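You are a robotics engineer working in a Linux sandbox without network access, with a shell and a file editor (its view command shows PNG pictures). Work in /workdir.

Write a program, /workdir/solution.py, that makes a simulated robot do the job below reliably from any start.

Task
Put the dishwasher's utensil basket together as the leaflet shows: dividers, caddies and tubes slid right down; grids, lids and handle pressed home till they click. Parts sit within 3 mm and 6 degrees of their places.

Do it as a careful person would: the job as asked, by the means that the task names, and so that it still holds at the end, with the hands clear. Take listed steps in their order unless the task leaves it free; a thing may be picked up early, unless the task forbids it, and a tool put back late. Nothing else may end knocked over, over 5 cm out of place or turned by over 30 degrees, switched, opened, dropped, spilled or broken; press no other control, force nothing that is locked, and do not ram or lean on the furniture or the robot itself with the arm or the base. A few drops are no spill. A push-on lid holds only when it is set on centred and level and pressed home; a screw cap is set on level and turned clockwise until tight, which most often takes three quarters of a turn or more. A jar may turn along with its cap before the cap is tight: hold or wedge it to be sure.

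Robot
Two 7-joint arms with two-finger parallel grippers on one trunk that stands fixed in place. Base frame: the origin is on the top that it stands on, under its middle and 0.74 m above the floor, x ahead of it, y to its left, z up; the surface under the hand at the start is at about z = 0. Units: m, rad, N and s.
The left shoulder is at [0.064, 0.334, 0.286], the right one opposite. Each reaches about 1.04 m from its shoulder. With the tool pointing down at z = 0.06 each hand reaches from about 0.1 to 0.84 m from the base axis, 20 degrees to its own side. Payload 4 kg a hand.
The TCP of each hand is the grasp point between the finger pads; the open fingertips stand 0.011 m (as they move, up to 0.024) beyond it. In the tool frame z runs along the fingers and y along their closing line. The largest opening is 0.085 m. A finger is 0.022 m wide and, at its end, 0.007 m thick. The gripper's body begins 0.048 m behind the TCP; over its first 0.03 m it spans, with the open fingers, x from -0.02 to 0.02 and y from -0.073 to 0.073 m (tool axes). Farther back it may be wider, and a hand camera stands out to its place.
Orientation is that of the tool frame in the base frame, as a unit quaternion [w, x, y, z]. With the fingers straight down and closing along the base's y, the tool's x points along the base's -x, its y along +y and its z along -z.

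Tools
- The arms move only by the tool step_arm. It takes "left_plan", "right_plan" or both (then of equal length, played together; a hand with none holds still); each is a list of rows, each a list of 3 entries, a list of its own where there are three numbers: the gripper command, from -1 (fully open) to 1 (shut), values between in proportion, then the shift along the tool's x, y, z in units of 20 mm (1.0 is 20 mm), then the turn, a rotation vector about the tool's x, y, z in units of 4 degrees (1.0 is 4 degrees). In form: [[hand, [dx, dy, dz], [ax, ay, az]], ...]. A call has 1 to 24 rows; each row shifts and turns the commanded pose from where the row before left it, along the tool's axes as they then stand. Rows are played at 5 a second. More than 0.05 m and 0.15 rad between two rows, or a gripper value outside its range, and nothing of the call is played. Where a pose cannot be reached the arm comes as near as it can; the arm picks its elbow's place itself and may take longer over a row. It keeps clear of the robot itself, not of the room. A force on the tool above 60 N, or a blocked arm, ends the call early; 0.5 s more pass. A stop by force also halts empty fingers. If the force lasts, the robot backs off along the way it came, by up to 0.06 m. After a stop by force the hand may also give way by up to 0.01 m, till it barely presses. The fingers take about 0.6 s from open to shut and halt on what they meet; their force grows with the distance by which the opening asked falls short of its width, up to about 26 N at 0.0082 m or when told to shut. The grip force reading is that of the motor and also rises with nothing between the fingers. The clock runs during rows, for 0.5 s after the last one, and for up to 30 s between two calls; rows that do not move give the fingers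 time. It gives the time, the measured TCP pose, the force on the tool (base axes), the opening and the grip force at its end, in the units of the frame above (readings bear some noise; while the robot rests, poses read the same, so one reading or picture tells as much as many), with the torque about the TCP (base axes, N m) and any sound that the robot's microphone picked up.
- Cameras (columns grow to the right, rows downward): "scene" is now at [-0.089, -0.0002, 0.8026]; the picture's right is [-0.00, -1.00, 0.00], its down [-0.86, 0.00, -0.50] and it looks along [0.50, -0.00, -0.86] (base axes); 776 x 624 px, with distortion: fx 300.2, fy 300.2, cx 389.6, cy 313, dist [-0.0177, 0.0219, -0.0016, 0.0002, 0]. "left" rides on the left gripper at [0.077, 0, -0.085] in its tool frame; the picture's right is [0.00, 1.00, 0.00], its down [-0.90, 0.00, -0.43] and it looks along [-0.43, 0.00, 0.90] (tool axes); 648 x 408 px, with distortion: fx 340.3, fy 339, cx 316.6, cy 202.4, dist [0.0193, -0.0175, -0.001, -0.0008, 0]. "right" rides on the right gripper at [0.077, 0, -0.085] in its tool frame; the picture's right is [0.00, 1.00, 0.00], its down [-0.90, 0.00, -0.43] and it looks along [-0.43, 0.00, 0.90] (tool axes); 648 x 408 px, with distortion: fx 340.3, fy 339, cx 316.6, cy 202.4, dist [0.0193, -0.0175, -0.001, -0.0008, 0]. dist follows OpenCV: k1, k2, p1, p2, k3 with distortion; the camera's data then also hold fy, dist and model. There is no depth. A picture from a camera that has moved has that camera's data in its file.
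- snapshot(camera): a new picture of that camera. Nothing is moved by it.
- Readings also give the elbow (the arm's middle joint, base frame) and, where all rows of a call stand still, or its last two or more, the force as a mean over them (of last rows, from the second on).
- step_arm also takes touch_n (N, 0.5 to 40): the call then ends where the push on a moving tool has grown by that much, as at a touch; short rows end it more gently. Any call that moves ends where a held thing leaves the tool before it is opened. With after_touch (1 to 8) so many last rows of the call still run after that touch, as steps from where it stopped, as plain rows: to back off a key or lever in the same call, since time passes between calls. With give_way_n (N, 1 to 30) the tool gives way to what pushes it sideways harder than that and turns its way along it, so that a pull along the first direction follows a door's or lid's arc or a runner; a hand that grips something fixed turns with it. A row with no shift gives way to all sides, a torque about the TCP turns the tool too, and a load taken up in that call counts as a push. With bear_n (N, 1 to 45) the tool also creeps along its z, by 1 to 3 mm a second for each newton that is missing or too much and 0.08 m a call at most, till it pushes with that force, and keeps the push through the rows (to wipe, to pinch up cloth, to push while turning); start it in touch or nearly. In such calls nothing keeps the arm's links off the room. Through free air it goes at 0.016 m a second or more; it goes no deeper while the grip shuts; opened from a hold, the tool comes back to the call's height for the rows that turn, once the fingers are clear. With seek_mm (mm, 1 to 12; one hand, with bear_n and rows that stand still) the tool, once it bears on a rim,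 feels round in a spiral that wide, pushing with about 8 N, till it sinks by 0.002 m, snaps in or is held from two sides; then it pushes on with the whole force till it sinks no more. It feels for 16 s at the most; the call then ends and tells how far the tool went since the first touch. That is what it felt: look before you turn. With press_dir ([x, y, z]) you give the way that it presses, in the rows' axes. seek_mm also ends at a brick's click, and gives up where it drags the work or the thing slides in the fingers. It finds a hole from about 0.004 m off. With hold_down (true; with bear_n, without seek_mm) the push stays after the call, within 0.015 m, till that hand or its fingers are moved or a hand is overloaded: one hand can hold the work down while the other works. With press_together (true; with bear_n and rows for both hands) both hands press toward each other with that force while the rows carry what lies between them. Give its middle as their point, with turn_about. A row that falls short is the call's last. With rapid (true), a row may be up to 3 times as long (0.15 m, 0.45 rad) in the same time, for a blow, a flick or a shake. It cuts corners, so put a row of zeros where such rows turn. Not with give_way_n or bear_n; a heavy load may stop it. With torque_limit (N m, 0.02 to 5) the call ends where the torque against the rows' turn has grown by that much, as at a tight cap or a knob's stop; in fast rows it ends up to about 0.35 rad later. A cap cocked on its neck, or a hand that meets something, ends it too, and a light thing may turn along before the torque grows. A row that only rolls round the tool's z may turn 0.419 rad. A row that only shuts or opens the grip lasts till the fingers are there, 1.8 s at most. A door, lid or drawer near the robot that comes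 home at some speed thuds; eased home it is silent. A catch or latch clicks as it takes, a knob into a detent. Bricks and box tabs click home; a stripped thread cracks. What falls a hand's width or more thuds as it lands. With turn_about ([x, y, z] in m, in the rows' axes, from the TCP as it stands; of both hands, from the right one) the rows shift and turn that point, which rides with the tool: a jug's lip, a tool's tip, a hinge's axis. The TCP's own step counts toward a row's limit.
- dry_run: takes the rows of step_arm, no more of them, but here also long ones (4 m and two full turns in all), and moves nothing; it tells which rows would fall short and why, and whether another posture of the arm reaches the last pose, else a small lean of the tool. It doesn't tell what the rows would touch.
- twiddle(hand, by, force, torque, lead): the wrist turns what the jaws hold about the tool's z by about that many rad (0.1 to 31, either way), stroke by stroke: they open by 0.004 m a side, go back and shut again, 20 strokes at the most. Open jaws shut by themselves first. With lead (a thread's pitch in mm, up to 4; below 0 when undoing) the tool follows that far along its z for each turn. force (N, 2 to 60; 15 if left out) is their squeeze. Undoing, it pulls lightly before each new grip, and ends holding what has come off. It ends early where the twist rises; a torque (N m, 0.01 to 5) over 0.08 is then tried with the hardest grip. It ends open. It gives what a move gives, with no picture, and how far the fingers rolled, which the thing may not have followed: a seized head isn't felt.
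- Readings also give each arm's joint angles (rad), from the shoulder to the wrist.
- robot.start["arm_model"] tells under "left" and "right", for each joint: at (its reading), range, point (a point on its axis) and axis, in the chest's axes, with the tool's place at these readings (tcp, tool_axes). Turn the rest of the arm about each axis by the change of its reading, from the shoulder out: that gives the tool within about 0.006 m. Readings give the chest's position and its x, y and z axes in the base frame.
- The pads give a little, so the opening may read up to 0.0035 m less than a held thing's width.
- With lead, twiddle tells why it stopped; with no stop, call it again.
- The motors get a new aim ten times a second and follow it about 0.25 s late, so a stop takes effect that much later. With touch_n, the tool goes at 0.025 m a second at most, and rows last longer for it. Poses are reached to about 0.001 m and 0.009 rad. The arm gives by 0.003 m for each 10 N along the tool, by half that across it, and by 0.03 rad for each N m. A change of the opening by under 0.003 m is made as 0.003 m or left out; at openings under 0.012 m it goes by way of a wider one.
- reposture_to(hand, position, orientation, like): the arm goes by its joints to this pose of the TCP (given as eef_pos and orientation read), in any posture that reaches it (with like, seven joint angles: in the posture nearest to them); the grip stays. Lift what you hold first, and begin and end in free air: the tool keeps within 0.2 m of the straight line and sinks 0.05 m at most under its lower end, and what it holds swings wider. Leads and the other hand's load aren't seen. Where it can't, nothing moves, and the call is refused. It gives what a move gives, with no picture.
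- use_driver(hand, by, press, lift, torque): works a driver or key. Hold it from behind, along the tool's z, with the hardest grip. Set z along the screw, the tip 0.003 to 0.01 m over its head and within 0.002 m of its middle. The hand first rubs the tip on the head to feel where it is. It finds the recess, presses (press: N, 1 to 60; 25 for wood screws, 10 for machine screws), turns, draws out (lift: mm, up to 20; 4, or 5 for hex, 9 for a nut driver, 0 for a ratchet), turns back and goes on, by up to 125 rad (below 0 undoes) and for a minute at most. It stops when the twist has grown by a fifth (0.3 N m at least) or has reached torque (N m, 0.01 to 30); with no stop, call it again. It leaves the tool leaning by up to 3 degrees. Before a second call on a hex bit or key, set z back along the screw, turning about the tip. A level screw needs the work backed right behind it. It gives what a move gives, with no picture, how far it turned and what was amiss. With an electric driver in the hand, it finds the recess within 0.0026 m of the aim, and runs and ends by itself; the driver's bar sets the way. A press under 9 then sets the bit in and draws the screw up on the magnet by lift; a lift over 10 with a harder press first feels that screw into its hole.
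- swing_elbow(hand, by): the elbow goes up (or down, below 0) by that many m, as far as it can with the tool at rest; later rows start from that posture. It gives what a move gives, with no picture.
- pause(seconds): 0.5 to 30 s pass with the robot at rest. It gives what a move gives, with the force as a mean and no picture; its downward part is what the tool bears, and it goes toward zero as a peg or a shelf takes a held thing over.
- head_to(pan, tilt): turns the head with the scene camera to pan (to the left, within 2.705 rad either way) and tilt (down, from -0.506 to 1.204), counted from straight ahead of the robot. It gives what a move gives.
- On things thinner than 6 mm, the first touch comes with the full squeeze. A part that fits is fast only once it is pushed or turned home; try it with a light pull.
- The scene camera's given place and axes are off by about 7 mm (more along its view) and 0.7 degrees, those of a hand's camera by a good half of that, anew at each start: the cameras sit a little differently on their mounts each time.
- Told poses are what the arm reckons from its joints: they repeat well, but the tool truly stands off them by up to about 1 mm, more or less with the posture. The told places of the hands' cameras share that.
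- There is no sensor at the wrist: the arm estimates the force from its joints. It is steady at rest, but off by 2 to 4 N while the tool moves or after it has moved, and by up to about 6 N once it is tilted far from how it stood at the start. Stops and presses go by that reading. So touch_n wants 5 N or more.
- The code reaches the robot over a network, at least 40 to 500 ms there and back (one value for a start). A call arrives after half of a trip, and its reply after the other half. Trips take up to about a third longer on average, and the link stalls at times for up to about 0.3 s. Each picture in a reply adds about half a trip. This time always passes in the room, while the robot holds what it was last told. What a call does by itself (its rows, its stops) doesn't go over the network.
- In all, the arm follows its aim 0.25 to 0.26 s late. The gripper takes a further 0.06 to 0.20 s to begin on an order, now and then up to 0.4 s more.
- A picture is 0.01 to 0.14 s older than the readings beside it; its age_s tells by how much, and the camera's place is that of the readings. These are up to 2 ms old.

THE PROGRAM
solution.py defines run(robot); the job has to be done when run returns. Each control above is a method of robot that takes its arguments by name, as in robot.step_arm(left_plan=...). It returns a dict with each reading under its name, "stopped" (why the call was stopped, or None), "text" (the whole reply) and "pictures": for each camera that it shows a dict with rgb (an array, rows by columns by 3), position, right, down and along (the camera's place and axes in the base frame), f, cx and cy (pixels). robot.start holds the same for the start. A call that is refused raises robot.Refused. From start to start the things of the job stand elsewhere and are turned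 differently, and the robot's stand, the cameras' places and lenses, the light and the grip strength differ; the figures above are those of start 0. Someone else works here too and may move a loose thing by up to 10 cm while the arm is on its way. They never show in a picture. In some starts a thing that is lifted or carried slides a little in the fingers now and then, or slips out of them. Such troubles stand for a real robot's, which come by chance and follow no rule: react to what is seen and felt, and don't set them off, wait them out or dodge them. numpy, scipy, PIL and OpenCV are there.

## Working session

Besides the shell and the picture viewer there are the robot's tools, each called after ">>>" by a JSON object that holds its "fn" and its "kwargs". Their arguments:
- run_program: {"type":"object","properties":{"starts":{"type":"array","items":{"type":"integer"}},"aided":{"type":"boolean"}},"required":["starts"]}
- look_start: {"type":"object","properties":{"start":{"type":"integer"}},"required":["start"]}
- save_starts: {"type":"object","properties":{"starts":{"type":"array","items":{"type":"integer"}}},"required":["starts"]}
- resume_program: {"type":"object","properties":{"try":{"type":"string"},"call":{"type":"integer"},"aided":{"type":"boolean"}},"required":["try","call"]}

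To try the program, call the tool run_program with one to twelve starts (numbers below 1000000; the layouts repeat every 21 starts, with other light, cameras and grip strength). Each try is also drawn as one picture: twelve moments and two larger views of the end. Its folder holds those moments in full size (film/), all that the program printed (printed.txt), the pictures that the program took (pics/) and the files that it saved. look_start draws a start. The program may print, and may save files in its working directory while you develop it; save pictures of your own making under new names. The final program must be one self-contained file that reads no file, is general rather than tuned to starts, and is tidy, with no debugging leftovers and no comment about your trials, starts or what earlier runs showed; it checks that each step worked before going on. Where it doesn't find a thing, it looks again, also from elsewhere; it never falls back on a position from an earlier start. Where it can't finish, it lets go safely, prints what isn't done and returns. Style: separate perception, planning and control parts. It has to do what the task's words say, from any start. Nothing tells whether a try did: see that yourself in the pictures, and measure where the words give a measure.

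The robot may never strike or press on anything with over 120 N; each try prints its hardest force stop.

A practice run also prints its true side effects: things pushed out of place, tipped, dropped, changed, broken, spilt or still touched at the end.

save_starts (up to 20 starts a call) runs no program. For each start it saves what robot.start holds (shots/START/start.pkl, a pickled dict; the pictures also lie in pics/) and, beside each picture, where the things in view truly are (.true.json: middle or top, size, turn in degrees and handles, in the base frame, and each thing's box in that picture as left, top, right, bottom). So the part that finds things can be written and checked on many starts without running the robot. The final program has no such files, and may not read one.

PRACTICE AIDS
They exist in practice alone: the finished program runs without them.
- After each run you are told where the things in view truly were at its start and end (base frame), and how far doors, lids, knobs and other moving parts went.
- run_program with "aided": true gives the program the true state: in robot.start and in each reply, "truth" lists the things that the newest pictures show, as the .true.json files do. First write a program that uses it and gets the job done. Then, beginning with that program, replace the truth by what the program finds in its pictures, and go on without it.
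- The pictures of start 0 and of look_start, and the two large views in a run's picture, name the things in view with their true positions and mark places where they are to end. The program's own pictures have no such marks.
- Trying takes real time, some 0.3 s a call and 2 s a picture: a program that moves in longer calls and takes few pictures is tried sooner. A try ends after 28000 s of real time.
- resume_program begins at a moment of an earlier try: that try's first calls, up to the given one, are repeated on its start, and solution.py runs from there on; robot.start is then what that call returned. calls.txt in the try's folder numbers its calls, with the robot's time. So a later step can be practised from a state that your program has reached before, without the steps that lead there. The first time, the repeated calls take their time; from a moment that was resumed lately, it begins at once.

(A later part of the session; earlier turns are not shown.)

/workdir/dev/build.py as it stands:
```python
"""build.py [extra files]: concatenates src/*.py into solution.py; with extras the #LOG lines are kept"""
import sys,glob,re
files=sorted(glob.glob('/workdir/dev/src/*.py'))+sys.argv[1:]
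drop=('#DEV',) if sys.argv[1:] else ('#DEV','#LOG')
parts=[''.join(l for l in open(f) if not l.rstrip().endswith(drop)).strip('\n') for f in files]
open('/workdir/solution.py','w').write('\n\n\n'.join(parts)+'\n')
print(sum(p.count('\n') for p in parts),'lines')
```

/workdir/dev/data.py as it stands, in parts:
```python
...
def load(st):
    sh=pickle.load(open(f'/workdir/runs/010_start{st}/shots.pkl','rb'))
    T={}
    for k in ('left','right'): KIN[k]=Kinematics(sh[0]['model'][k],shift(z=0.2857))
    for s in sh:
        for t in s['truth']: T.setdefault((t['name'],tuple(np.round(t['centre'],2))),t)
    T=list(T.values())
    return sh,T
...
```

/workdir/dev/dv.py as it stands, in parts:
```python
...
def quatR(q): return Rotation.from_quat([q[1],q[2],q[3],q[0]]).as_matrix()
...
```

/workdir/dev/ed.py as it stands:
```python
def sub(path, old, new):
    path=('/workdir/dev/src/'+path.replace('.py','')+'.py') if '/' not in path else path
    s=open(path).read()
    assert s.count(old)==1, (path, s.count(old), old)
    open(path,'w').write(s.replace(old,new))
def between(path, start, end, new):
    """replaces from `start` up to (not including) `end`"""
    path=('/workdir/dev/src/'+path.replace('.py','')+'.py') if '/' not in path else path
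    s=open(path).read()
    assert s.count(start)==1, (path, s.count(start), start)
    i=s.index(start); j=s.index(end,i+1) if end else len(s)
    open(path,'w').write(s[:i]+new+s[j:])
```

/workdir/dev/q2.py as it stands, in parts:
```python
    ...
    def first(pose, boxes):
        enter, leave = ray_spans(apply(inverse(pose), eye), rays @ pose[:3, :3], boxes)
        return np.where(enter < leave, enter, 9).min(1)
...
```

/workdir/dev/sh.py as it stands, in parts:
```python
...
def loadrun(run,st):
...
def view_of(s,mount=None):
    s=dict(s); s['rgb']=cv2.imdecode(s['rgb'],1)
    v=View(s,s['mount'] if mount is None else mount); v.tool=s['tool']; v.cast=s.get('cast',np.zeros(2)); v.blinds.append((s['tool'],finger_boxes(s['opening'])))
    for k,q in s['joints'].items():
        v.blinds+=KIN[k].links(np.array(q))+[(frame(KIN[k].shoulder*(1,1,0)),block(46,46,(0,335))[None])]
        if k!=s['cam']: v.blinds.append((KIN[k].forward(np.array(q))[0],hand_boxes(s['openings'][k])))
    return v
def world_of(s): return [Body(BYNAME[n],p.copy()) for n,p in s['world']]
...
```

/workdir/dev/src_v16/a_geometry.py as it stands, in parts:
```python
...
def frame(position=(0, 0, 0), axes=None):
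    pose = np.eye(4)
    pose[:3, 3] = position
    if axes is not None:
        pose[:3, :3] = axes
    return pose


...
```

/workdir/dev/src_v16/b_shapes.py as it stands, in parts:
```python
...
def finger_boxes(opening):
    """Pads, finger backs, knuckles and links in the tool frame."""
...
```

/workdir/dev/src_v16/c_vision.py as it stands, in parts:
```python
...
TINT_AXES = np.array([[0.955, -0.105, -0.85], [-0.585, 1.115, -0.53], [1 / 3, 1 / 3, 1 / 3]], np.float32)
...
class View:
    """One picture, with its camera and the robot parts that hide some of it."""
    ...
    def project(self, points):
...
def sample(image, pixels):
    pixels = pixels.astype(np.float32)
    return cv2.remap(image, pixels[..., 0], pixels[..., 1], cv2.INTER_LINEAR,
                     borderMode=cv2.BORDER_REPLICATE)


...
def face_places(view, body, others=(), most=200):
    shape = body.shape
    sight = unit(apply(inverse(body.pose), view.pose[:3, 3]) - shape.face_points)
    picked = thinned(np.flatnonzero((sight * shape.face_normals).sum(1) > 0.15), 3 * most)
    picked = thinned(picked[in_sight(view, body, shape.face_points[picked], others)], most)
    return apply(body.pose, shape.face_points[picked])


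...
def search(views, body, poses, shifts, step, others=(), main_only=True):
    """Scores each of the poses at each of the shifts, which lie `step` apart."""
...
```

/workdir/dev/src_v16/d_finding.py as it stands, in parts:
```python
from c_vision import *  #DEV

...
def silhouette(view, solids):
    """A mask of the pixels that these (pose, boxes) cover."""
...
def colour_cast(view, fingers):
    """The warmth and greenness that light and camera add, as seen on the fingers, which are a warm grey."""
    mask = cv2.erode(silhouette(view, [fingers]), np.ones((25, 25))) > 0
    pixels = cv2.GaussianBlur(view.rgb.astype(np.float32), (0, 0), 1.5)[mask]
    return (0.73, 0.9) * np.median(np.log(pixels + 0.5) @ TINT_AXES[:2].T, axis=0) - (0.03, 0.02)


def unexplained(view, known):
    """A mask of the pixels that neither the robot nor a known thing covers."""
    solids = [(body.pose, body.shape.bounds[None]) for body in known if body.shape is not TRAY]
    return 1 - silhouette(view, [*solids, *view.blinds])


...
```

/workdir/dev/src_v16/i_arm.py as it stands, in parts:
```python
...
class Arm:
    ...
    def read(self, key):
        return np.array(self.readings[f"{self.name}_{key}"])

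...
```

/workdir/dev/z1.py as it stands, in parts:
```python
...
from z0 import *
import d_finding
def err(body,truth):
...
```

View /tmp/o.png

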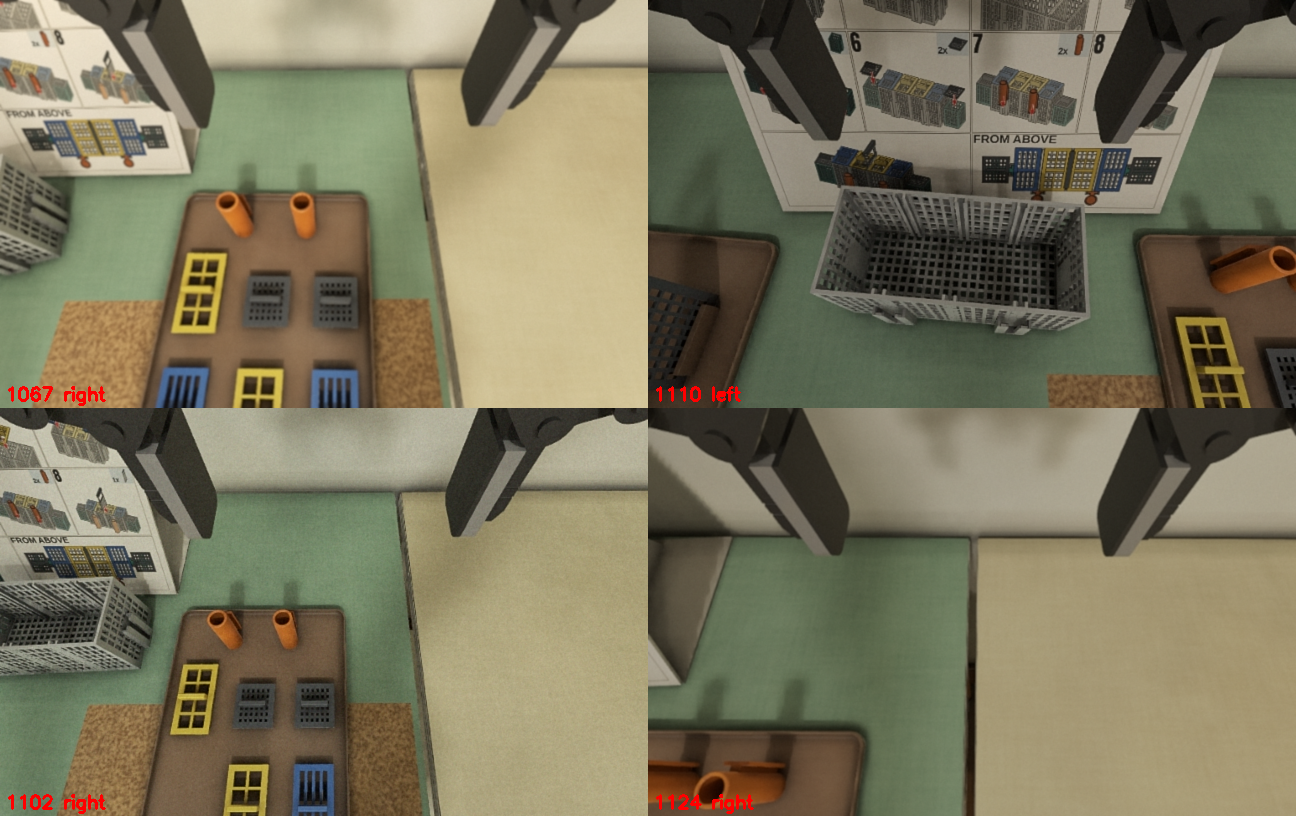

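```bash
cd /workdir/dev; cat > cc8.py <<'EOF'
from sh import *
import re,os
def variants(v,fingers):
    sil=silhouette(v,[fingers]); sm=cv2.GaussianBlur(v.rgb.astype(np.float32),(0,0),1.5); out=[]
    for er,q in ((25,1),(25,.5),(9,.5),(9,.35),(1,.4)):
        t=np.log(sm[cv2.erode(sil,np.ones((er,er)))>0]+.5)@TINT_AXES.T
        out.append(np.median(t[t[:,2]<=np.quantile(t[:,2],q)],0))
    return np.array(out)
done={}
for d in sorted(glob.glob('/workdir/runs/*_start*/shots.pkl'))[::-1]:
    m=re.search(r'(\d+)_start(\d+)',d); run,st=int(m[1]),int(m[2])
    if st not in done and run>=20: done[st]=run
R=[]
for st,run in sorted(done.items()):
    sh=loadrun(run,st)
    if len(sh)<30 or sh[0]['t']>5: continue
    k0=next(k for k,s in enumerate(sh) if s['world'] and len(s['world'])>3); w=world_of(sh[k0])
    for c in ('left','right'):
        raw,cal,bs=[],[],[]
        for s in sh[2:k0]:
            if s['cam']!=c: continue
            v=view_of(s,np.eye(4)); raw.append(variants(v,v.blinds[0]))
            v=view_of(s,next(x for x in sh[k0:] if x['cam']==c)['mount']); cal.append(variants(v,v.blinds[0]))
            pl=face_places(v,w[0],w,most=600)
            if len(pl)>200: bs.append(np.median(np.log(sample(cv2.GaussianBlur(v.rgb.astype(np.float32),(0,0),1.5),v.project(pl)[None])[0]+.5)@TINT_AXES.T,0))
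        R.append((st,c,np.array(raw),np.array(cal),np.median(bs,0)))
pickle.dump(R,open('cc8.pkl','wb'))
B=np.array([r[4] for r in R])
for j in range(5):
    raw=np.array([np.median(r[2][:,j],0) for r in R]); first=np.array([r[2][0,j] for r in R]); cal=np.array([np.median(r[3][:,j],0) for r in R])
    for a in (0,1):
        p=np.polyfit(raw[:,a],B[:,a],1); e=np.polyval(p,raw[:,a])-B[:,a]; e1=np.polyval(p,first[:,a])-B[:,a]
        print(j,a,p.round(3).tolist(),'sd %.4f max %.3f | first sd %.4f max %.3f | raw-cal max %.3f'%(e.std(),np.abs(e).max(),e1.std(),np.abs(e1).max(),np.abs(raw-cal)[:,a].max()))
d=pickle.load(open('/workdir/shots/1067/start.pkl','rb')); v=View(d['pictures']['right'],np.eye(4)); print(variants(v,(frame(d['right_eef_pos'],quatR(d['right_orientation'])),finger_boxes(.085))))
EOF
python3 cc8.py; cat z_v16.txt | cut -c1-150; tail -2 z_v13.txt z_v13b.txt | cut -c1-100
```

```text
0 0 [0.788, -0.073] sd 0.0102 max 0.033 | first sd 0.0203 max 0.084 | raw-cal max 0.013
0 1 [0.828, -0.009] sd 0.0037 max 0.011 | first sd 0.0049 max 0.017 | raw-cal max 0.004
1 0 [0.742, -0.076] sd 0.0111 max 0.043 | first sd 0.0167 max 0.108 | raw-cal max 0.009
1 1 [0.746, -0.008] sd 0.0051 max 0.016 | first sd 0.0057 max 0.028 | raw-cal max 0.005
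2 0 [0.756, -0.077] sd 0.0107 max 0.035 | first sd 0.0174 max 0.095 | raw-cal max 0.009
2 1 [0.782, -0.009] sd 0.0047 max 0.014 | first sd 0.0050 max 0.027 | raw-cal max 0.004
3 0 [0.736, -0.077] sd 0.0112 max 0.042 | first sd 0.0169 max 0.108 | raw-cal max 0.007
3 1 [0.716, -0.006] sd 0.0058 max 0.019 | first sd 0.0059 max 0.030 | raw-cal max 0.007
4 0 [0.749, -0.077] sd 0.0107 max 0.036 | first sd 0.0171 max 0.097 | raw-cal max 0.010
4 1 [0.756, -0.008] sd 0.0051 max 0.014 | first sd 0.0053 max 0.028 | raw-cal max 0.003
[[0.2  0.04 4.54]
 [0.23 0.05 4.09]
 [0.24 0.06 4.1 ]
 [0.24 0.07 3.98]
 [0.24 0.07 4.08]]tail: option used in invalid context -- 2
```

```bash
cd /workdir/dev; python3 - <<'EOF'
from ed import *
import re
between('d_finding','    mask = cv2.erode(silhouette(view, [fingers])','def unexplained(','''    mask = cv2.erode(silhouette(view, [fingers]), np.ones((9, 9))) > 0
    tints = np.log(cv2.GaussianBlur(view.rgb.astype(np.float32), (0, 0), 1.5)[mask] + 0.5) @ TINT_AXES.T
    darker_half = tints[tints[:, 2] <= np.median(tints[:, 2])]
    return 0.76 * np.median(darker_half[:, :2], axis=0) - (0.046, 0.014)


''')
for m in ('c_vision','d_finding'):
    p=f'/workdir/dev/src/{m}.py'; s=open(p).read(); open(p,'w').write(re.sub(r'\btrial\b','guess',s))
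EOF
grep -n "guess\b" src/c_vision.py src/d_finding.py | cut -c1-150; grep -n "trial" src/*.py; while pgrep -f z1.py >/dev/null; do sleep 5; done; sleep 1; cut -c1-130 z_v16.txt; echo; cut -c1-60 z_v13.txt | tail -30
```

```text
src/c_vision.py:312:            guess = Body(body.shape, pose)
src/c_vision.py:313:            edges = Edges(view, guess, others, main_only, most=160)
src/c_vision.py:314:            faces = face_places(view, guess, others, most=80)
src/d_finding.py:245:    guess = Body(BASKET, shift(*errors[:2]) @ basket.pose)
src/d_finding.py:248:    rest = fit(views, {guess: Play(guess.pose, STANDING)}, view_spread=[REGISTERED] * len(views),
src/d_finding.py:250:    if np.mean([agreement([view], guess)[0] for view in views]) < 0.62:
src/d_finding.py:252:    basket.pose = guess.pose
src/d_finding.py:295:        guess = Body(part.shape, pose)
src/d_finding.py:296:        merit = fit_alone(views, guess, rest, in_hand_spread(part), CALIBRATED, (3, 3, 2), tool)
src/d_finding.py:297:        return merit + agreement(views, guess, rest, True)[0] - doubt, merit, guess.pose
src/d_finding.py:300:        guess = Body(part.shape, pose)
src/d_finding.py:301:        poses = [spun(guess, tool[:3, 1] * angle * DEG) for angle in angles]
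src/d_finding.py:303:        scores = sum(search(views, guess, poses, shifts, step, rest, main_only) for main_only in (True, False))
src/d_finding.py:322:        guess = Body(part.shape, shift(z=height) @ home)
src/d_finding.py:323:        merit = fit_alone(views, guess, rest, (1 * MM, 1 * MM, 1.5 * MM) + (0.02,) * 3, REGISTERED)
src/d_finding.py:324:        results.append((merit + agreement(views, guess, rest, True)[0], merit, guess.pose))
src/d_finding.py:598:               key=lambda guess: quality(views, guess, others) + agreement(views, guess, others, True)[0]
src/d_finding.py:599:               + min(0.0, clearance(guess, others)) / (30 * MM))
src/d_finding.py:605:    guesses = [guess for view in views for cells, rays in hole_grids(view)
src/d_finding.py:606:               if through_known_holes(view, rays, known) < 0.8 for guess in hole_planes(views, view, cells, rays)]
src/d_finding.py:608:    guesses = [guess for guess in guesses if np.all((low < guess[1][:3, 3]) & (guess[1][:3, 3] < high))]
src/d_finding.py:609:    for _, plane, spots in sorted(guesses, key=lambda guess: -guess[0])[:10]:
WRONG 2 16 1 29 tube Bz16t90 Bz20t90 | sup0.64 rough37 0.52:9 0.52:24 ; sup0.61 rough9 0.69:1 0.67:7 WEAK 0.51:11 33s
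MISS 15 16 2 39 divider Bz49t95 Bz35t51 | sup0.00 rough136 0.54:179 0.53:179  18s
MISS 17 16 2 49 caddy z31t90 Bz87t26 | sup0.94 rough5 0.78:1 0.74:7 ; sup0.69 rough8 0.44:13 0.43:12 WEAK 0.44:13 49s
MISS 18 16 2 54 caddy lid z113t0 | sup0.51 rough205 0.42:228 0.41:215 WEAK 0.36:208 19s
MISS 19 16 2 59 caddy lid z30t45 z113t0 | sup0.80 rough4 0.72:1 0.51:5  4s
MISS 50 20 14 37 divider Bz52t0 |   4s
MISS 70 22 17 29 divider Bz51t15 |   3s
MISS 103 26 32 158 handle Bz83t0 | sup0.39 rough99 0.45:107 0.45:103 ; sup0.49 rough94 0.48:98 0.46:97 WEAK 0.36:98 22s
MISS 127 40 113 117 caddy lid z75t0 | sup0.47 rough8 0.73:2 0.69:3 ; sup0.71 rough279 0.43:292 0.42:267 WEAK 0.36:307 22s
WRONG 128 40 113 132 tube z16t90 | sup0.48 rough9 0.72:3 0.71:3  4s
MISS 137 40 115 118 caddy lid z13t149 | sup0.63 rough4 0.40:9 0.40:4 WEAK 0.40:4 24s
WRONG 148 40 117 93 caddy z30t90 | sup0.47 rough24 0.47:9 0.46:18 WEAK 0.45:9 43s
MISS 154 40 118 127 caddy lid z75t0 z13t149 | sup0.88 rough11 0.77:1 0.73:7 ; sup0.40 rough7 0.50:15 0.43:9  12s
MISS 159 41 113 83 caddy z53t31 | sup0.29 rough9 0.51:25 0.50:5  47s
MISS 161 41 113 127 caddy lid z13t0 z75t0 | sup0.50 rough6 0.80:2 0.61:6 ; sup0.77 rough4 0.75:2 0.64:8  7s
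MISS 162 41 113 133 caddy lid z75t0 | sup0.47 rough3 0.75:2 0.59:7 ; sup-0.15 rough112 0.13:80 0.09:103  7s
MISS 163 41 113 139 caddy lid z75t0 | sup0.58 rough101 0.37:93 0.35:99 ; sup0.06 rough18 0.79:2 0.55:15  62s
MISS 164 41 114 75 caddy z41t166 | sup0.89 rough12 0.61:11 0.60:14 WEAK 0.36:11 49s
MISS 170 41 115 119 caddy lid z13t149 | sup0.65 rough2 0.40:4 0.38:4 WEAK 0.40:4 23s
MISS 171 41 115 150 caddy lid z13t149 z75t0 | sup0.18 rough7 0.67:3 0.54:8 ; sup0.71 rough10 0.47:4 0.46:3 WEAK 0.47:4 26s
MISS 172 41 115 156 caddy lid z13t149 z75t0 | sup0.29 rough4 0.59:2 0.59:2 ; sup0.47 rough11 0.37:7 0.37:11  41s
MISS 186 41 118 119 caddy lid z75t0 | sup0.27 rough9 0.52:2 0.49:10  15s
MISS 190 42 113 89 caddy z51t31 | sup0.27 rough10 0.51:33 0.50:6  47s
MISS 193 42 113 153 caddy lid z75t0 | sup0.38 rough3 0.78:1 0.78:1  19s
MISS 197 42 115 67 fork grid z22t148 | sup0.46 rough7 0.52:2 0.52:2 WEAK 0.36:2 9s
MISS 212 42 119 147 caddy lid z75t0 z13t0 | sup0.68 rough3 0.69:1 0.56:7 ; sup-0.03 rough4 0.60:4 0.59:3  21s
MISS 215 42 120 124 caddy lid z75t0 z17t0 | sup0.98 rough3 0.81:2 0.71:6 ; sup-0.03 rough21 0.79:2 0.64:7  10s
197
8.40179 s each

ok 128 40 113 132 tube z16t90 | sup0.63 rough6 0.71:2 0.68:3
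ok 129 40 113 262 handle z32t90 | sup0.24 rough6 0.75:1 0.55
ok 130 40 114 57 fork grid z17t0 | sup0.97 rough2 0.87:2 0.7
ok 131 40 114 82 caddy z35t0 | sup0.51 rough13 0.52:16 0.51:
ok 132 40 114 144 tube z12t90 | sup0.75 rough4 0.69:2 0.68:6
ok 133 40 114 163 handle z15t89 | sup0.79 rough58 0.82:1 0.5
ok 134 40 115 45 spoon grid z105t0 | sup0.81 rough9 0.71:1 0
ok 135 40 115 88 caddy z39t0 | sup0.88 rough9 0.66:2 0.49:3 
ok 136 40 115 102 caddy z35t0 | sup0.96 rough7 0.67:2 0.63:7
MISS 137 40 115 118 caddy lid z13t149 | sup0.61 rough8 0.41:
ok 138 40 115 178 tube z32t67 | sup0.73 rough2 0.68:1 0.67:1
ok 139 40 115 184 tube z16t90 | sup0.72 rough2 0.77:1 0.75:2
ok 140 40 115 204 tube z16t90 | sup0.69 rough2 0.72:2 0.72:3
ok 141 40 115 284 handle z11t93 | sup0.94 rough7 0.79:1 0.43
ok 142 40 116 68 fork grid z13t0 | sup0.83 rough147 0.82:152
ok 143 40 116 84 caddy z35t0 | sup0.96 rough18 0.81:2 0.77:9
ok 144 40 116 109 caddy lid z17t0 | sup0.94 rough3 0.75:1 0.
ok 145 40 116 149 tube z16t90 | sup0.80 rough2 0.71:1 0.70:1
ok 146 40 116 169 handle z3t89 | sup0.84 rough5 0.72:2 0.43:
ok 147 40 117 47 spoon grid z39t50 | sup0.98 rough3 0.72:2 0
MISS 148 40 117 93 caddy z30t90 | sup0.39 rough25 0.47:9 0.4
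ok 149 40 117 121 caddy z28t90 | sup0.94 rough5 0.77:2 0.73:
ok 150 40 117 180 handle z23t94 | sup0.87 rough7 0.65:2 0.65
ok 151 40 118 59 fork grid z15t5 | sup0.98 rough2 0.84:2 0.7
ok 152 40 118 64 fork grid z13t0 | sup0.98 rough1 0.86:2 0.7
ok 153 40 118 87 caddy z46t60 | sup0.94 rough2 0.78:2 0.74:8
MISS 154 40 118 127 caddy lid z75t0 z13t149 | sup0.90 rough9
ok 155 40 118 157 tube z16t90 | sup0.80 rough2 0.78:1 0.76:1
ok 156 40 118 254 handle z3t89 | sup0.73 rough8 0.74:0 0.42:
ok 157 40 118 260 handle z3t89 | sup0.89 rough3 0.80:1 0.43:
```

```bash
cd /workdir/dev; for f in z_v13.txt z_v13b.txt; do echo $f $(wc -l < $f) $(grep -c '^ok' $f); grep -E '^(MISS|WRONG)' $f | awk '{printf "%s%s ", substr($1,1,1), $2}'; echo; done; grep -E '^(MISS|WRONG)' z_v16.txt | awk '{printf "%s%s ", substr($1,1,1), $2}'; echo; grep -hE '^[a-zA-Z]+ (2|70|128|148|164|197|159) ' z_v13.txt z_v13b.txt | cut -c1-140
```

```text
z_v13.txt 158 146
M15 M17 M18 M19 M50 M70 M103 W124 M127 M137 M148 M154 
z_v13b.txt 66 51
W159 M161 M162 M163 M164 M170 M171 M172 M186 M190 M193 W200 W203 M212 M215 
W2 M15 M17 M18 M19 M50 M70 M103 M127 W128 M137 W148 M154 M159 M161 M162 M163 M164 M170 M171 M172 M186 M190 M193 M197 M212 M215 
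ok 2 16 1 29 tube Bz16t90 Bz20t90 | sup0.69 rough35 0.67:1 0.57:10 ; sup0.73 rough8 0.69:6 0.69:7  43s
MISS 70 22 17 29 divider Bz51t15 |   3s
ok 128 40 113 132 tube z16t90 | sup0.63 rough6 0.71:2 0.68:3  5s
MISS 148 40 117 93 caddy z30t90 | sup0.39 rough25 0.47:9 0.45:16 WEAK 0.41:17 44s
WRONG 159 41 113 83 caddy z53t31 | sup0.29 rough9 0.52:34 0.51:5 WEAK 0.51:5 40s
MISS 164 41 114 75 caddy z41t166 | sup0.88 rough12 0.62:11 0.60:14  40s
ok 197 42 115 67 fork grid z22t148 | sup0.39 rough7 0.78:2 0.72:8  8s
```

```bash
cd /workdir/dev; cp -r src src_v17; python3 build.py exp/log.py; python3 -c "import ast;ast.parse(open('/workdir/solution.py').read())"
```

```text
3102 lines
```

>>> {"fn": "run_program", "kwargs": {"starts": [1092,1119,1110,1067,1102,1124], "aided": true}}

```text
start 1092: the program ran to its end; ended at 1209 s after 635 calls; force stops 0; side effects: none; picture: runs/052_start1092/film.png
truly, at the start (base frame, m): utensil basket middle [0.424, 0.058, 0.05], turned -107.0 degrees; basket divider middle [0.413, 0.401, 0.052], turned -99.0 degrees; side caddy middle [0.273, 0.426, 0.039], turned -96.0 degrees; chopstick tube middle [0.456, -0.24, 0.044], turned -180.0 degrees; basket divider middle [0.401, 0.327, 0.052], turned -99.0 degrees; side caddy middle [0.285, 0.279, 0.039], turned 145.0 degrees; chopstick tube middle [0.456, -0.32, 0.044], turned -180.0 degrees; caddy lid middle [0.36, -0.28, 0.017], turned -90.0 degrees; fork grid middle [0.245, -0.202, 0.017], turned -90.0 degrees; spoon grid middle [0.245, -0.28, 0.017], turned -90.0 degrees; caddy lid middle [0.36, -0.358, 0.017], turned -90.0 degrees; fork grid middle [0.245, -0.358, 0.017], turned -90.0 degrees; spoon grid middle [0.37, -0.202, 0.017], turned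 -90.0 degrees; basket handle middle [0.388, 0.252, 0.082], turned -99.0 degrees; utensil basket leaflet middle [0.64, 0.035, 0.133], turned -90.0 degrees; grid tray middle [0.34, -0.28, 0.006], turned -90.0 degrees
truly, at the end (base frame, m): utensil basket middle [0.406, 0.026, 0.05], turned -107.0 degrees; basket divider middle [0.394, -0.025, 0.052], turned -107.0 degrees; side caddy middle [0.37, -0.099, 0.035], turned -107.0 degrees; chopstick tube middle [0.336, -0.006, 0.04], turned 162.0 degrees; basket divider middle [0.424, 0.075, 0.052], turned -107.0 degrees; side caddy middle [0.448, 0.15, 0.035], turned 72.0 degrees; chopstick tube middle [0.367, 0.093, 0.04], turned 163.0 degrees; caddy lid middle [0.369, -0.103, 0.075], turned 73.0 degrees; fork grid middle [0.386, -0.049, 0.105], turned -107.0 degrees; spoon grid middle [0.417, 0.05, 0.105], turned -107.0 degrees; caddy lid middle [0.449, 0.153, 0.075], turned 72.0 degrees; fork grid middle [0.432, 0.1, 0.105], turned -107.0 degrees; spoon grid middle [0.401, 0.0, 0.105], turned 73.0 degrees; basket handle middle [0.409, 0.025, 0.082], turned 73.0 degrees; checked napkin middle [0.13, -0.619, 0.017], its own corners [[0.077, -0.616, 0.025], [0.139, -0.707, 0.003], [0.106, -0.661, 0.032], [0.07, -0.508, 0.003]], 19% lying open; divider tray middle [0.342, 0.338, 0.012], turned -99.0 degrees
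The basket is put together.

start 1119: the program ran to its end; ended at 1229 s after 620 calls; force stops 0; side effects: none; picture: runs/052_start1119/film.png
truly, at the start (base frame, m): utensil basket middle [0.457, 0.126, 0.05], turned -88.0 degrees; basket divider middle [0.417, 0.51, 0.052], turned -95.0 degrees; side caddy middle [0.268, 0.503, 0.039], turned -5.0 degrees; chopstick tube middle [0.456, -0.14, 0.044], turned -180.0 degrees; basket divider middle [0.411, 0.436, 0.052], turned -95.0 degrees; side caddy middle [0.225, 0.387, 0.039], turned 71.0 degrees; chopstick tube middle [0.456, -0.22, 0.044], turned -180.0 degrees; caddy lid middle [0.36, -0.18, 0.017], turned -90.0 degrees; fork grid middle [0.245, -0.102, 0.017], turned -90.0 degrees; spoon grid middle [0.245, -0.18, 0.017], turned -90.0 degrees; caddy lid middle [0.36, -0.258, 0.017], turned -90.0 degrees; fork grid middle [0.245, -0.258, 0.017], turned -90.0 degrees; spoon grid middle [0.37, -0.102, 0.017], turned -90.0 degrees; basket handle middle [0.405, 0.36, 0.082], turned -95.0 degrees; utensil basket leaflet middle [0.64, 0.135, 0.133], turned -90.0 degrees; grid tray middle [0.34, -0.18, 0.006], turned -90.0 degrees
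truly, at the end (base frame, m): utensil basket middle [0.459, 0.126, 0.05], turned -88.0 degrees; basket divider middle [0.46, 0.179, 0.052], turned -88.0 degrees; side caddy middle [0.468, -0.004, 0.035], turned -88.0 degrees; chopstick tube middle [0.404, 0.072, 0.04], turned -178.0 degrees; basket divider middle [0.464, 0.075, 0.052], turned -88.0 degrees; side caddy middle [0.458, 0.257, 0.035], turned 91.0 degrees; chopstick tube middle [0.4, 0.176, 0.04], turned -178.0 degrees; caddy lid middle [0.458, 0.261, 0.075], turned -89.0 degrees; fork grid middle [0.466, 0.048, 0.105], turned 92.0 degrees; spoon grid middle [0.462, 0.152, 0.105], turned 92.0 degrees; caddy lid middle [0.468, -0.008, 0.075], turned 92.0 degrees; fork grid middle [0.46, 0.204, 0.105], turned -88.0 degrees; spoon grid middle [0.464, 0.1, 0.105], turned -88.0 degrees; basket handle middle [0.463, 0.126, 0.082], turned 92.0 degrees; checked napkin middle [0.13, -0.519, 0.017], its own corners [[0.077, -0.516, 0.025], [0.139, -0.607, 0.003], [0.106, -0.561, 0.032], [0.07, -0.408, 0.003]], 19% lying open; divider tray middle [0.351, 0.44, 0.012], turned -95.0 degrees
The basket is put together.

start 1110: the program ran to its end; ended at 1163 s after 626 calls; force stops 0; side effects: none; picture: runs/052_start1110/film.png
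truly, at the start (base frame, m): utensil basket middle [0.452, 0.128, 0.05], turned -94.0 degrees; basket divider middle [0.404, 0.521, 0.052], turned -95.0 degrees; side caddy middle [0.254, 0.514, 0.039], turned -5.0 degrees; chopstick tube middle [0.456, -0.14, 0.044], turned -180.0 degrees; basket divider middle [0.398, 0.447, 0.052], turned -95.0 degrees; side caddy middle [0.269, 0.416, 0.039], turned 139.0 degrees; chopstick tube middle [0.456, -0.22, 0.044], turned -180.0 degrees; caddy lid middle [0.36, -0.18, 0.017], turned -90.0 degrees; fork grid middle [0.245, -0.102, 0.017], turned -90.0 degrees; spoon grid middle [0.245, -0.18, 0.017], turned -90.0 degrees; caddy lid middle [0.36, -0.258, 0.017], turned -90.0 degrees; fork grid middle [0.245, -0.258, 0.017], turned -90.0 degrees; spoon grid middle [0.37, -0.102, 0.017], turned -90.0 degrees; basket handle middle [0.392, 0.371, 0.082], turned -95.0 degrees; utensil basket leaflet middle [0.623, 0.118, 0.133], turned -90.0 degrees; grid tray middle [0.34, -0.18, 0.006], turned -90.0 degrees
truly, at the end (base frame, m): utensil basket middle [0.451, 0.127, 0.05], turned -95.0 degrees; basket divider middle [0.459, 0.178, 0.052], turned 85.0 degrees; side caddy middle [0.442, -0.004, 0.035], turned -95.0 degrees; chopstick tube middle [0.389, 0.081, 0.04], turned 175.0 degrees; basket divider middle [0.45, 0.074, 0.052], turned -95.0 degrees; side caddy middle [0.467, 0.256, 0.035], turned 85.0 degrees; chopstick tube middle [0.399, 0.185, 0.04], turned 174.0 degrees; caddy lid middle [0.442, -0.007, 0.075], turned 85.0 degrees; fork grid middle [0.447, 0.049, 0.105], turned -96.0 degrees; spoon grid middle [0.457, 0.152, 0.105], turned 85.0 degrees; caddy lid middle [0.467, 0.26, 0.075], turned 85.0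 degrees; fork grid middle [0.462, 0.204, 0.105], turned -95.0 degrees; spoon grid middle [0.452, 0.101, 0.105], turned -95.0 degrees; basket handle middle [0.454, 0.126, 0.082], turned -95.0 degrees; checked napkin middle [0.13, -0.519, 0.017], its own corners [[0.077, -0.516, 0.025], [0.139, -0.607, 0.003], [0.106, -0.561, 0.032], [0.07, -0.408, 0.003]], 19% lying open; divider tray middle [0.338, 0.45, 0.012], turned -95.0 degrees
The basket is put together.

start 1067: the program ran to its end; ended at 1254 s after 658 calls; force stops 0; side effects: none; picture: runs/052_start1067/film.png
truly, at the start (base frame, m): utensil basket middle [0.433, 0.177, 0.05], turned -75.0 degrees; basket divider middle [0.404, 0.518, 0.052], turned -91.0 degrees; side caddy middle [0.29, 0.512, 0.039], turned 118.0 degrees; chopstick tube middle [0.457, -0.158, 0.044], turned 179.0 degrees; basket divider middle [0.404, 0.443, 0.052], turned -91.0 degrees; side caddy middle [0.222, 0.371, 0.039], turned 83.0 degrees; chopstick tube middle [0.456, -0.238, 0.044], turned 179.0 degrees; caddy lid middle [0.361, -0.197, 0.017], turned -91.0 degrees; fork grid middle [0.247, -0.117, 0.017], turned -91.0 degrees; spoon grid middle [0.246, -0.194, 0.017], turned -91.0 degrees; caddy lid middle [0.36, -0.275, 0.017], turned -91.0 degrees; fork grid middle [0.245, -0.272, 0.017], turned -91.0 degrees; spoon grid middle [0.372, -0.119, 0.017], turned -91.0 degrees; basket handle middle [0.403, 0.367, 0.082], turned -91.0 degrees; utensil basket leaflet middle [0.631, 0.136, 0.133], turned -89.0 degrees; grid tray middle [0.341, -0.196, 0.006], turned -91.0 degrees
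truly, at the end (base frame, m): utensil basket middle [0.435, 0.154, 0.05], turned -74.0 degrees; basket divider middle [0.452, 0.105, 0.052], turned -74.0 degrees; side caddy middle [0.474, 0.029, 0.035], turned -74.0 degrees; chopstick tube middle [0.365, 0.189, 0.04], turned -166.0 degrees; basket divider middle [0.425, 0.205, 0.052], turned 105.0 degrees; side caddy middle [0.403, 0.281, 0.035], turned 106.0 degrees; chopstick tube middle [0.393, 0.089, 0.04], turned -165.0 degrees; caddy lid middle [0.402, 0.284, 0.075], turned 106.0 degrees; fork grid middle [0.46, 0.08, 0.105], turned 106.0 degrees; spoon grid middle [0.432, 0.18, 0.105], turned 106.0 degrees; caddy lid middle [0.475, 0.026, 0.075], turned 106.0 degrees; fork grid middle [0.417, 0.23, 0.105], turned -74.0 degrees; spoon grid middle [0.446, 0.13, 0.105], turned -74.0 degrees; basket handle middle [0.439, 0.155, 0.082], turned -74.0 degrees; checked napkin middle [0.13, -0.519, 0.017], its own corners [[0.077, -0.516, 0.025], [0.139, -0.607, 0.003], [0.106, -0.561, 0.032], [0.07, -0.408, 0.003]], 19% lying open; divider tray middle [0.344, 0.444, 0.012], turned -91.0 degrees
The basket is put together.

start 1102: the program ran to its end; ended at 1251 s after 643 calls; force stops 0; side effects: none; picture: runs/052_start1102/film.png
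truly, at the start (base frame, m): utensil basket middle [0.457, 0.091, 0.05], turned 93.0 degrees; basket divider middle [0.392, 0.521, 0.052], turned -94.0 degrees; side caddy middle [0.259, 0.528, 0.039], turned 152.0 degrees; chopstick tube middle [0.456, -0.14, 0.044], turned -180.0 degrees; basket divider middle [0.387, 0.446, 0.052], turned -94.0 degrees; side caddy middle [0.27, 0.377, 0.039], turned -47.0 degrees; chopstick tube middle [0.456, -0.22, 0.044], turned -180.0 degrees; caddy lid middle [0.36, -0.18, 0.017], turned -90.0 degrees; fork grid middle [0.081, -0.12, 0.013], turned 11.0 degrees; spoon grid middle [0.245, -0.18, 0.017], turned -90.0 degrees; caddy lid middle [0.36, -0.258, 0.017], turned -90.0 degrees; fork grid middle [0.245, -0.258, 0.017], turned -90.0 degrees; spoon grid middle [0.37, -0.102, 0.017], turned -90.0 degrees; basket handle middle [0.382, 0.37, 0.082], turned -94.0 degrees; utensil basket leaflet middle [0.627, 0.167, 0.133], turned -90.0 degrees; grid tray middle [0.34, -0.18, 0.006], turned -90.0 degrees
truly, at the end (base frame, m): utensil basket middle [0.434, 0.118, 0.05], turned 92.0 degrees; basket divider middle [0.428, 0.17, 0.052], turned 92.0 degrees; side caddy middle [0.426, 0.248, 0.035], turned 92.0 degrees; chopstick tube middle [0.494, 0.068, 0.04], turned 2.0 degrees; basket divider middle [0.433, 0.066, 0.052], turned 92.0 degrees; side caddy middle [0.436, -0.013, 0.035], turned -87.0 degrees; chopstick tube middle [0.49, 0.172, 0.04], turned 2.0 degrees; caddy lid middle [0.436, -0.017, 0.075], turned -87.0 degrees; fork grid middle [0.434, 0.04, 0.105], turned -88.0 degrees; spoon grid middle [0.43, 0.144, 0.105], turned 92.0 degrees; caddy lid middle [0.426, 0.252, 0.075], turned -88.0 degrees;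 fork grid middle [0.428, 0.196, 0.105], turned 92.0 degrees; spoon grid middle [0.432, 0.092, 0.105], turned 92.0 degrees; basket handle middle [0.431, 0.118, 0.082], turned -88.0 degrees; checked napkin middle [0.13, -0.519, 0.017], its own corners [[0.077, -0.516, 0.025], [0.139, -0.607, 0.003], [0.106, -0.561, 0.032], [0.07, -0.408, 0.003]], 19% lying open; divider tray middle [0.327, 0.45, 0.012], turned -94.0 degrees
The basket is put together.

start 1124: the program ran to its end; ended at 1177 s after 599 calls; force stops 0; side effects: none; picture: runs/052_start1124/film.png
truly, at the start (base frame, m): utensil basket middle [0.42, 0.09, 0.05], turned -103.0 degrees; basket divider middle [0.404, 0.475, 0.052], turned -91.0 degrees; side caddy middle [0.241, 0.457, 0.039], turned -87.0 degrees; chopstick tube middle [0.456, -0.19, 0.044], turned -180.0 degrees; basket divider middle [0.402, 0.4, 0.052], turned -91.0 degrees; side caddy middle [0.252, 0.348, 0.039], turned -1.0 degrees; chopstick tube middle [0.456, -0.27, 0.044], turned -180.0 degrees; caddy lid middle [0.36, -0.23, 0.017], turned -90.0 degrees; fork grid middle [0.27, -0.138, 0.017], turned 160.0 degrees; spoon grid middle [0.245, -0.23, 0.017], turned -90.0 degrees; caddy lid middle [0.36, -0.308, 0.017], turned -90.0 degrees; fork grid middle [0.245, -0.308, 0.017], turned -90.0 degrees; spoon grid middle [0.37, -0.152, 0.017], turned -90.0 degrees; basket handle middle [0.4, 0.323, 0.082], turned -91.0 degrees; utensil basket leaflet middle [0.631, 0.064, 0.133], turned -87.0 degrees; grid tray middle [0.34, -0.23, 0.006], turned -90.0 degrees
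truly, at the end (base frame, m): utensil basket middle [0.424, 0.09, 0.05], turned -103.0 degrees; basket divider middle [0.416, 0.038, 0.052], turned -103.0 degrees; side caddy middle [0.398, -0.038, 0.035], turned -103.0 degrees; chopstick tube middle [0.356, 0.053, 0.04], turned 167.0 degrees; basket divider middle [0.44, 0.14, 0.052], turned -103.0 degrees; side caddy middle [0.458, 0.217, 0.035], turned 77.0 degrees; chopstick tube middle [0.38, 0.154, 0.04], turned 167.0 degrees; caddy lid middle [0.397, -0.041, 0.075], turned 77.0 degrees; fork grid middle [0.41, 0.014, 0.105], turned -103.0 degrees; spoon grid middle [0.433, 0.115, 0.105], turned -103.0 degrees; caddy lid middle [0.459, 0.221, 0.075], turned 77.0 degrees; fork grid middle [0.445, 0.166, 0.105], turned -103.0 degrees; spoon grid middle [0.421, 0.064, 0.105], turned 77.0 degrees; basket handle middle [0.427, 0.09, 0.082], turned -103.0 degrees; checked napkin middle [0.13, -0.569, 0.017], its own corners [[0.077, -0.566, 0.025], [0.139, -0.657, 0.003], [0.106, -0.611, 0.032], [0.07, -0.458, 0.003]], 19% lying open; divider tray middle [0.342, 0.401, 0.012], turned -91.0 degrees
The basket is put together.
```

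```bash
cd /workdir/dev; grep -E "TROUBLE|Stopped" /workdir/runs/052_start*/log.txt | cut -c1-220 | head -20; python3 build.py; python3 lint.py; awk 'length>120' /workdir/solution.py | wc -l; wc -l /workdir/solution.py
```

```text
/workdir/runs/052_start1092/log.txt: 632.3 c324 p74 TROUBLE the caddy isn't as it was
/workdir/runs/052_start1102/log.txt: 526.2 c244 p55 TROUBLE the fork grid isn't where it was
2993 lines
unused def __len__
unused local search row
unused local search row
unused local detour tree
unused local detour tree
['open']
0
3027 /workdir/solution.py
```

```bash
cd /workdir; grep -nE "open\(|pickle|truth|import |print\(" solution.py | head -50; cat dev/check.py
```

```text
9:from contextlib import contextmanager, suppress
10:from copy import copy
11:from dataclasses import dataclass, replace
12:from functools import cached_property, lru_cache
13:from itertools import islice, product, takewhile
15:import cv2
16:import numpy as np
17:from scipy.spatial import ConvexHull, cKDTree
18:from scipy.spatial.transform import Rotation
2851:            print("Stopped:", reason)
3023:        print("Not done: " + ", ".join(left) if left else "The basket is put together.")
"""reads 'truly, at the end' lines on stdin; prints each part's offset from its seat"""
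import sys,re,numpy as np
SEATS={'basket divider':[(s*52,0,52,0,180) for s in (1,-1)],'spoon grid':[(s*26,0,105,0,180) for s in (1,-1)],'fork grid':[(s*78,0,105,0,180) for s in (1,-1)],
 'side caddy':[(131,0,35,0,360),(-131,0,35,180,360)],'caddy lid':[(s*134.7,0,75,0,180) for s in (1,-1)],'chopstick tube':[(s*52,-61.7,40,-90,360) for s in (1,-1)],'basket handle':[(0,0,82,0,180)]}
for line in sys.stdin:
    T=[(n.strip(),np.array(eval(p))*1e3,float(y)) for n,p,y in re.findall(r'([a-z ]+) middle (\[.*?\]), turned (-?[\d.]+)',line)]
    if not T: continue
    _,b,yaw=T[0]; c,s=np.cos(np.radians(yaw)),np.sin(np.radians(yaw)); R=np.array([[c,-s,0],[s,c,0],[0,0,1]]); o=b*(1,1,0)+R@(0,3.6,0)
    worst=[];used=set()
    for n,p,y in T:
        if n in SEATS:
            l=R.T@(p-o); k=min(range(len(SEATS[n])),key=lambda k:np.linalg.norm(l-SEATS[n][k][:3])); S=SEATS[n][k]; used.add((n,k))
            worst.append((np.linalg.norm(l-S[:3]),abs((y-yaw-S[3]+S[4]/2)%S[4]-S[4]/2),n))
    print(line.split()[0],len(used),'of 13 seats; worst %.1f mm (%s), %.0f deg'%(max(worst)[0],max(worst)[2],max(w[1] for w in worst)))
```

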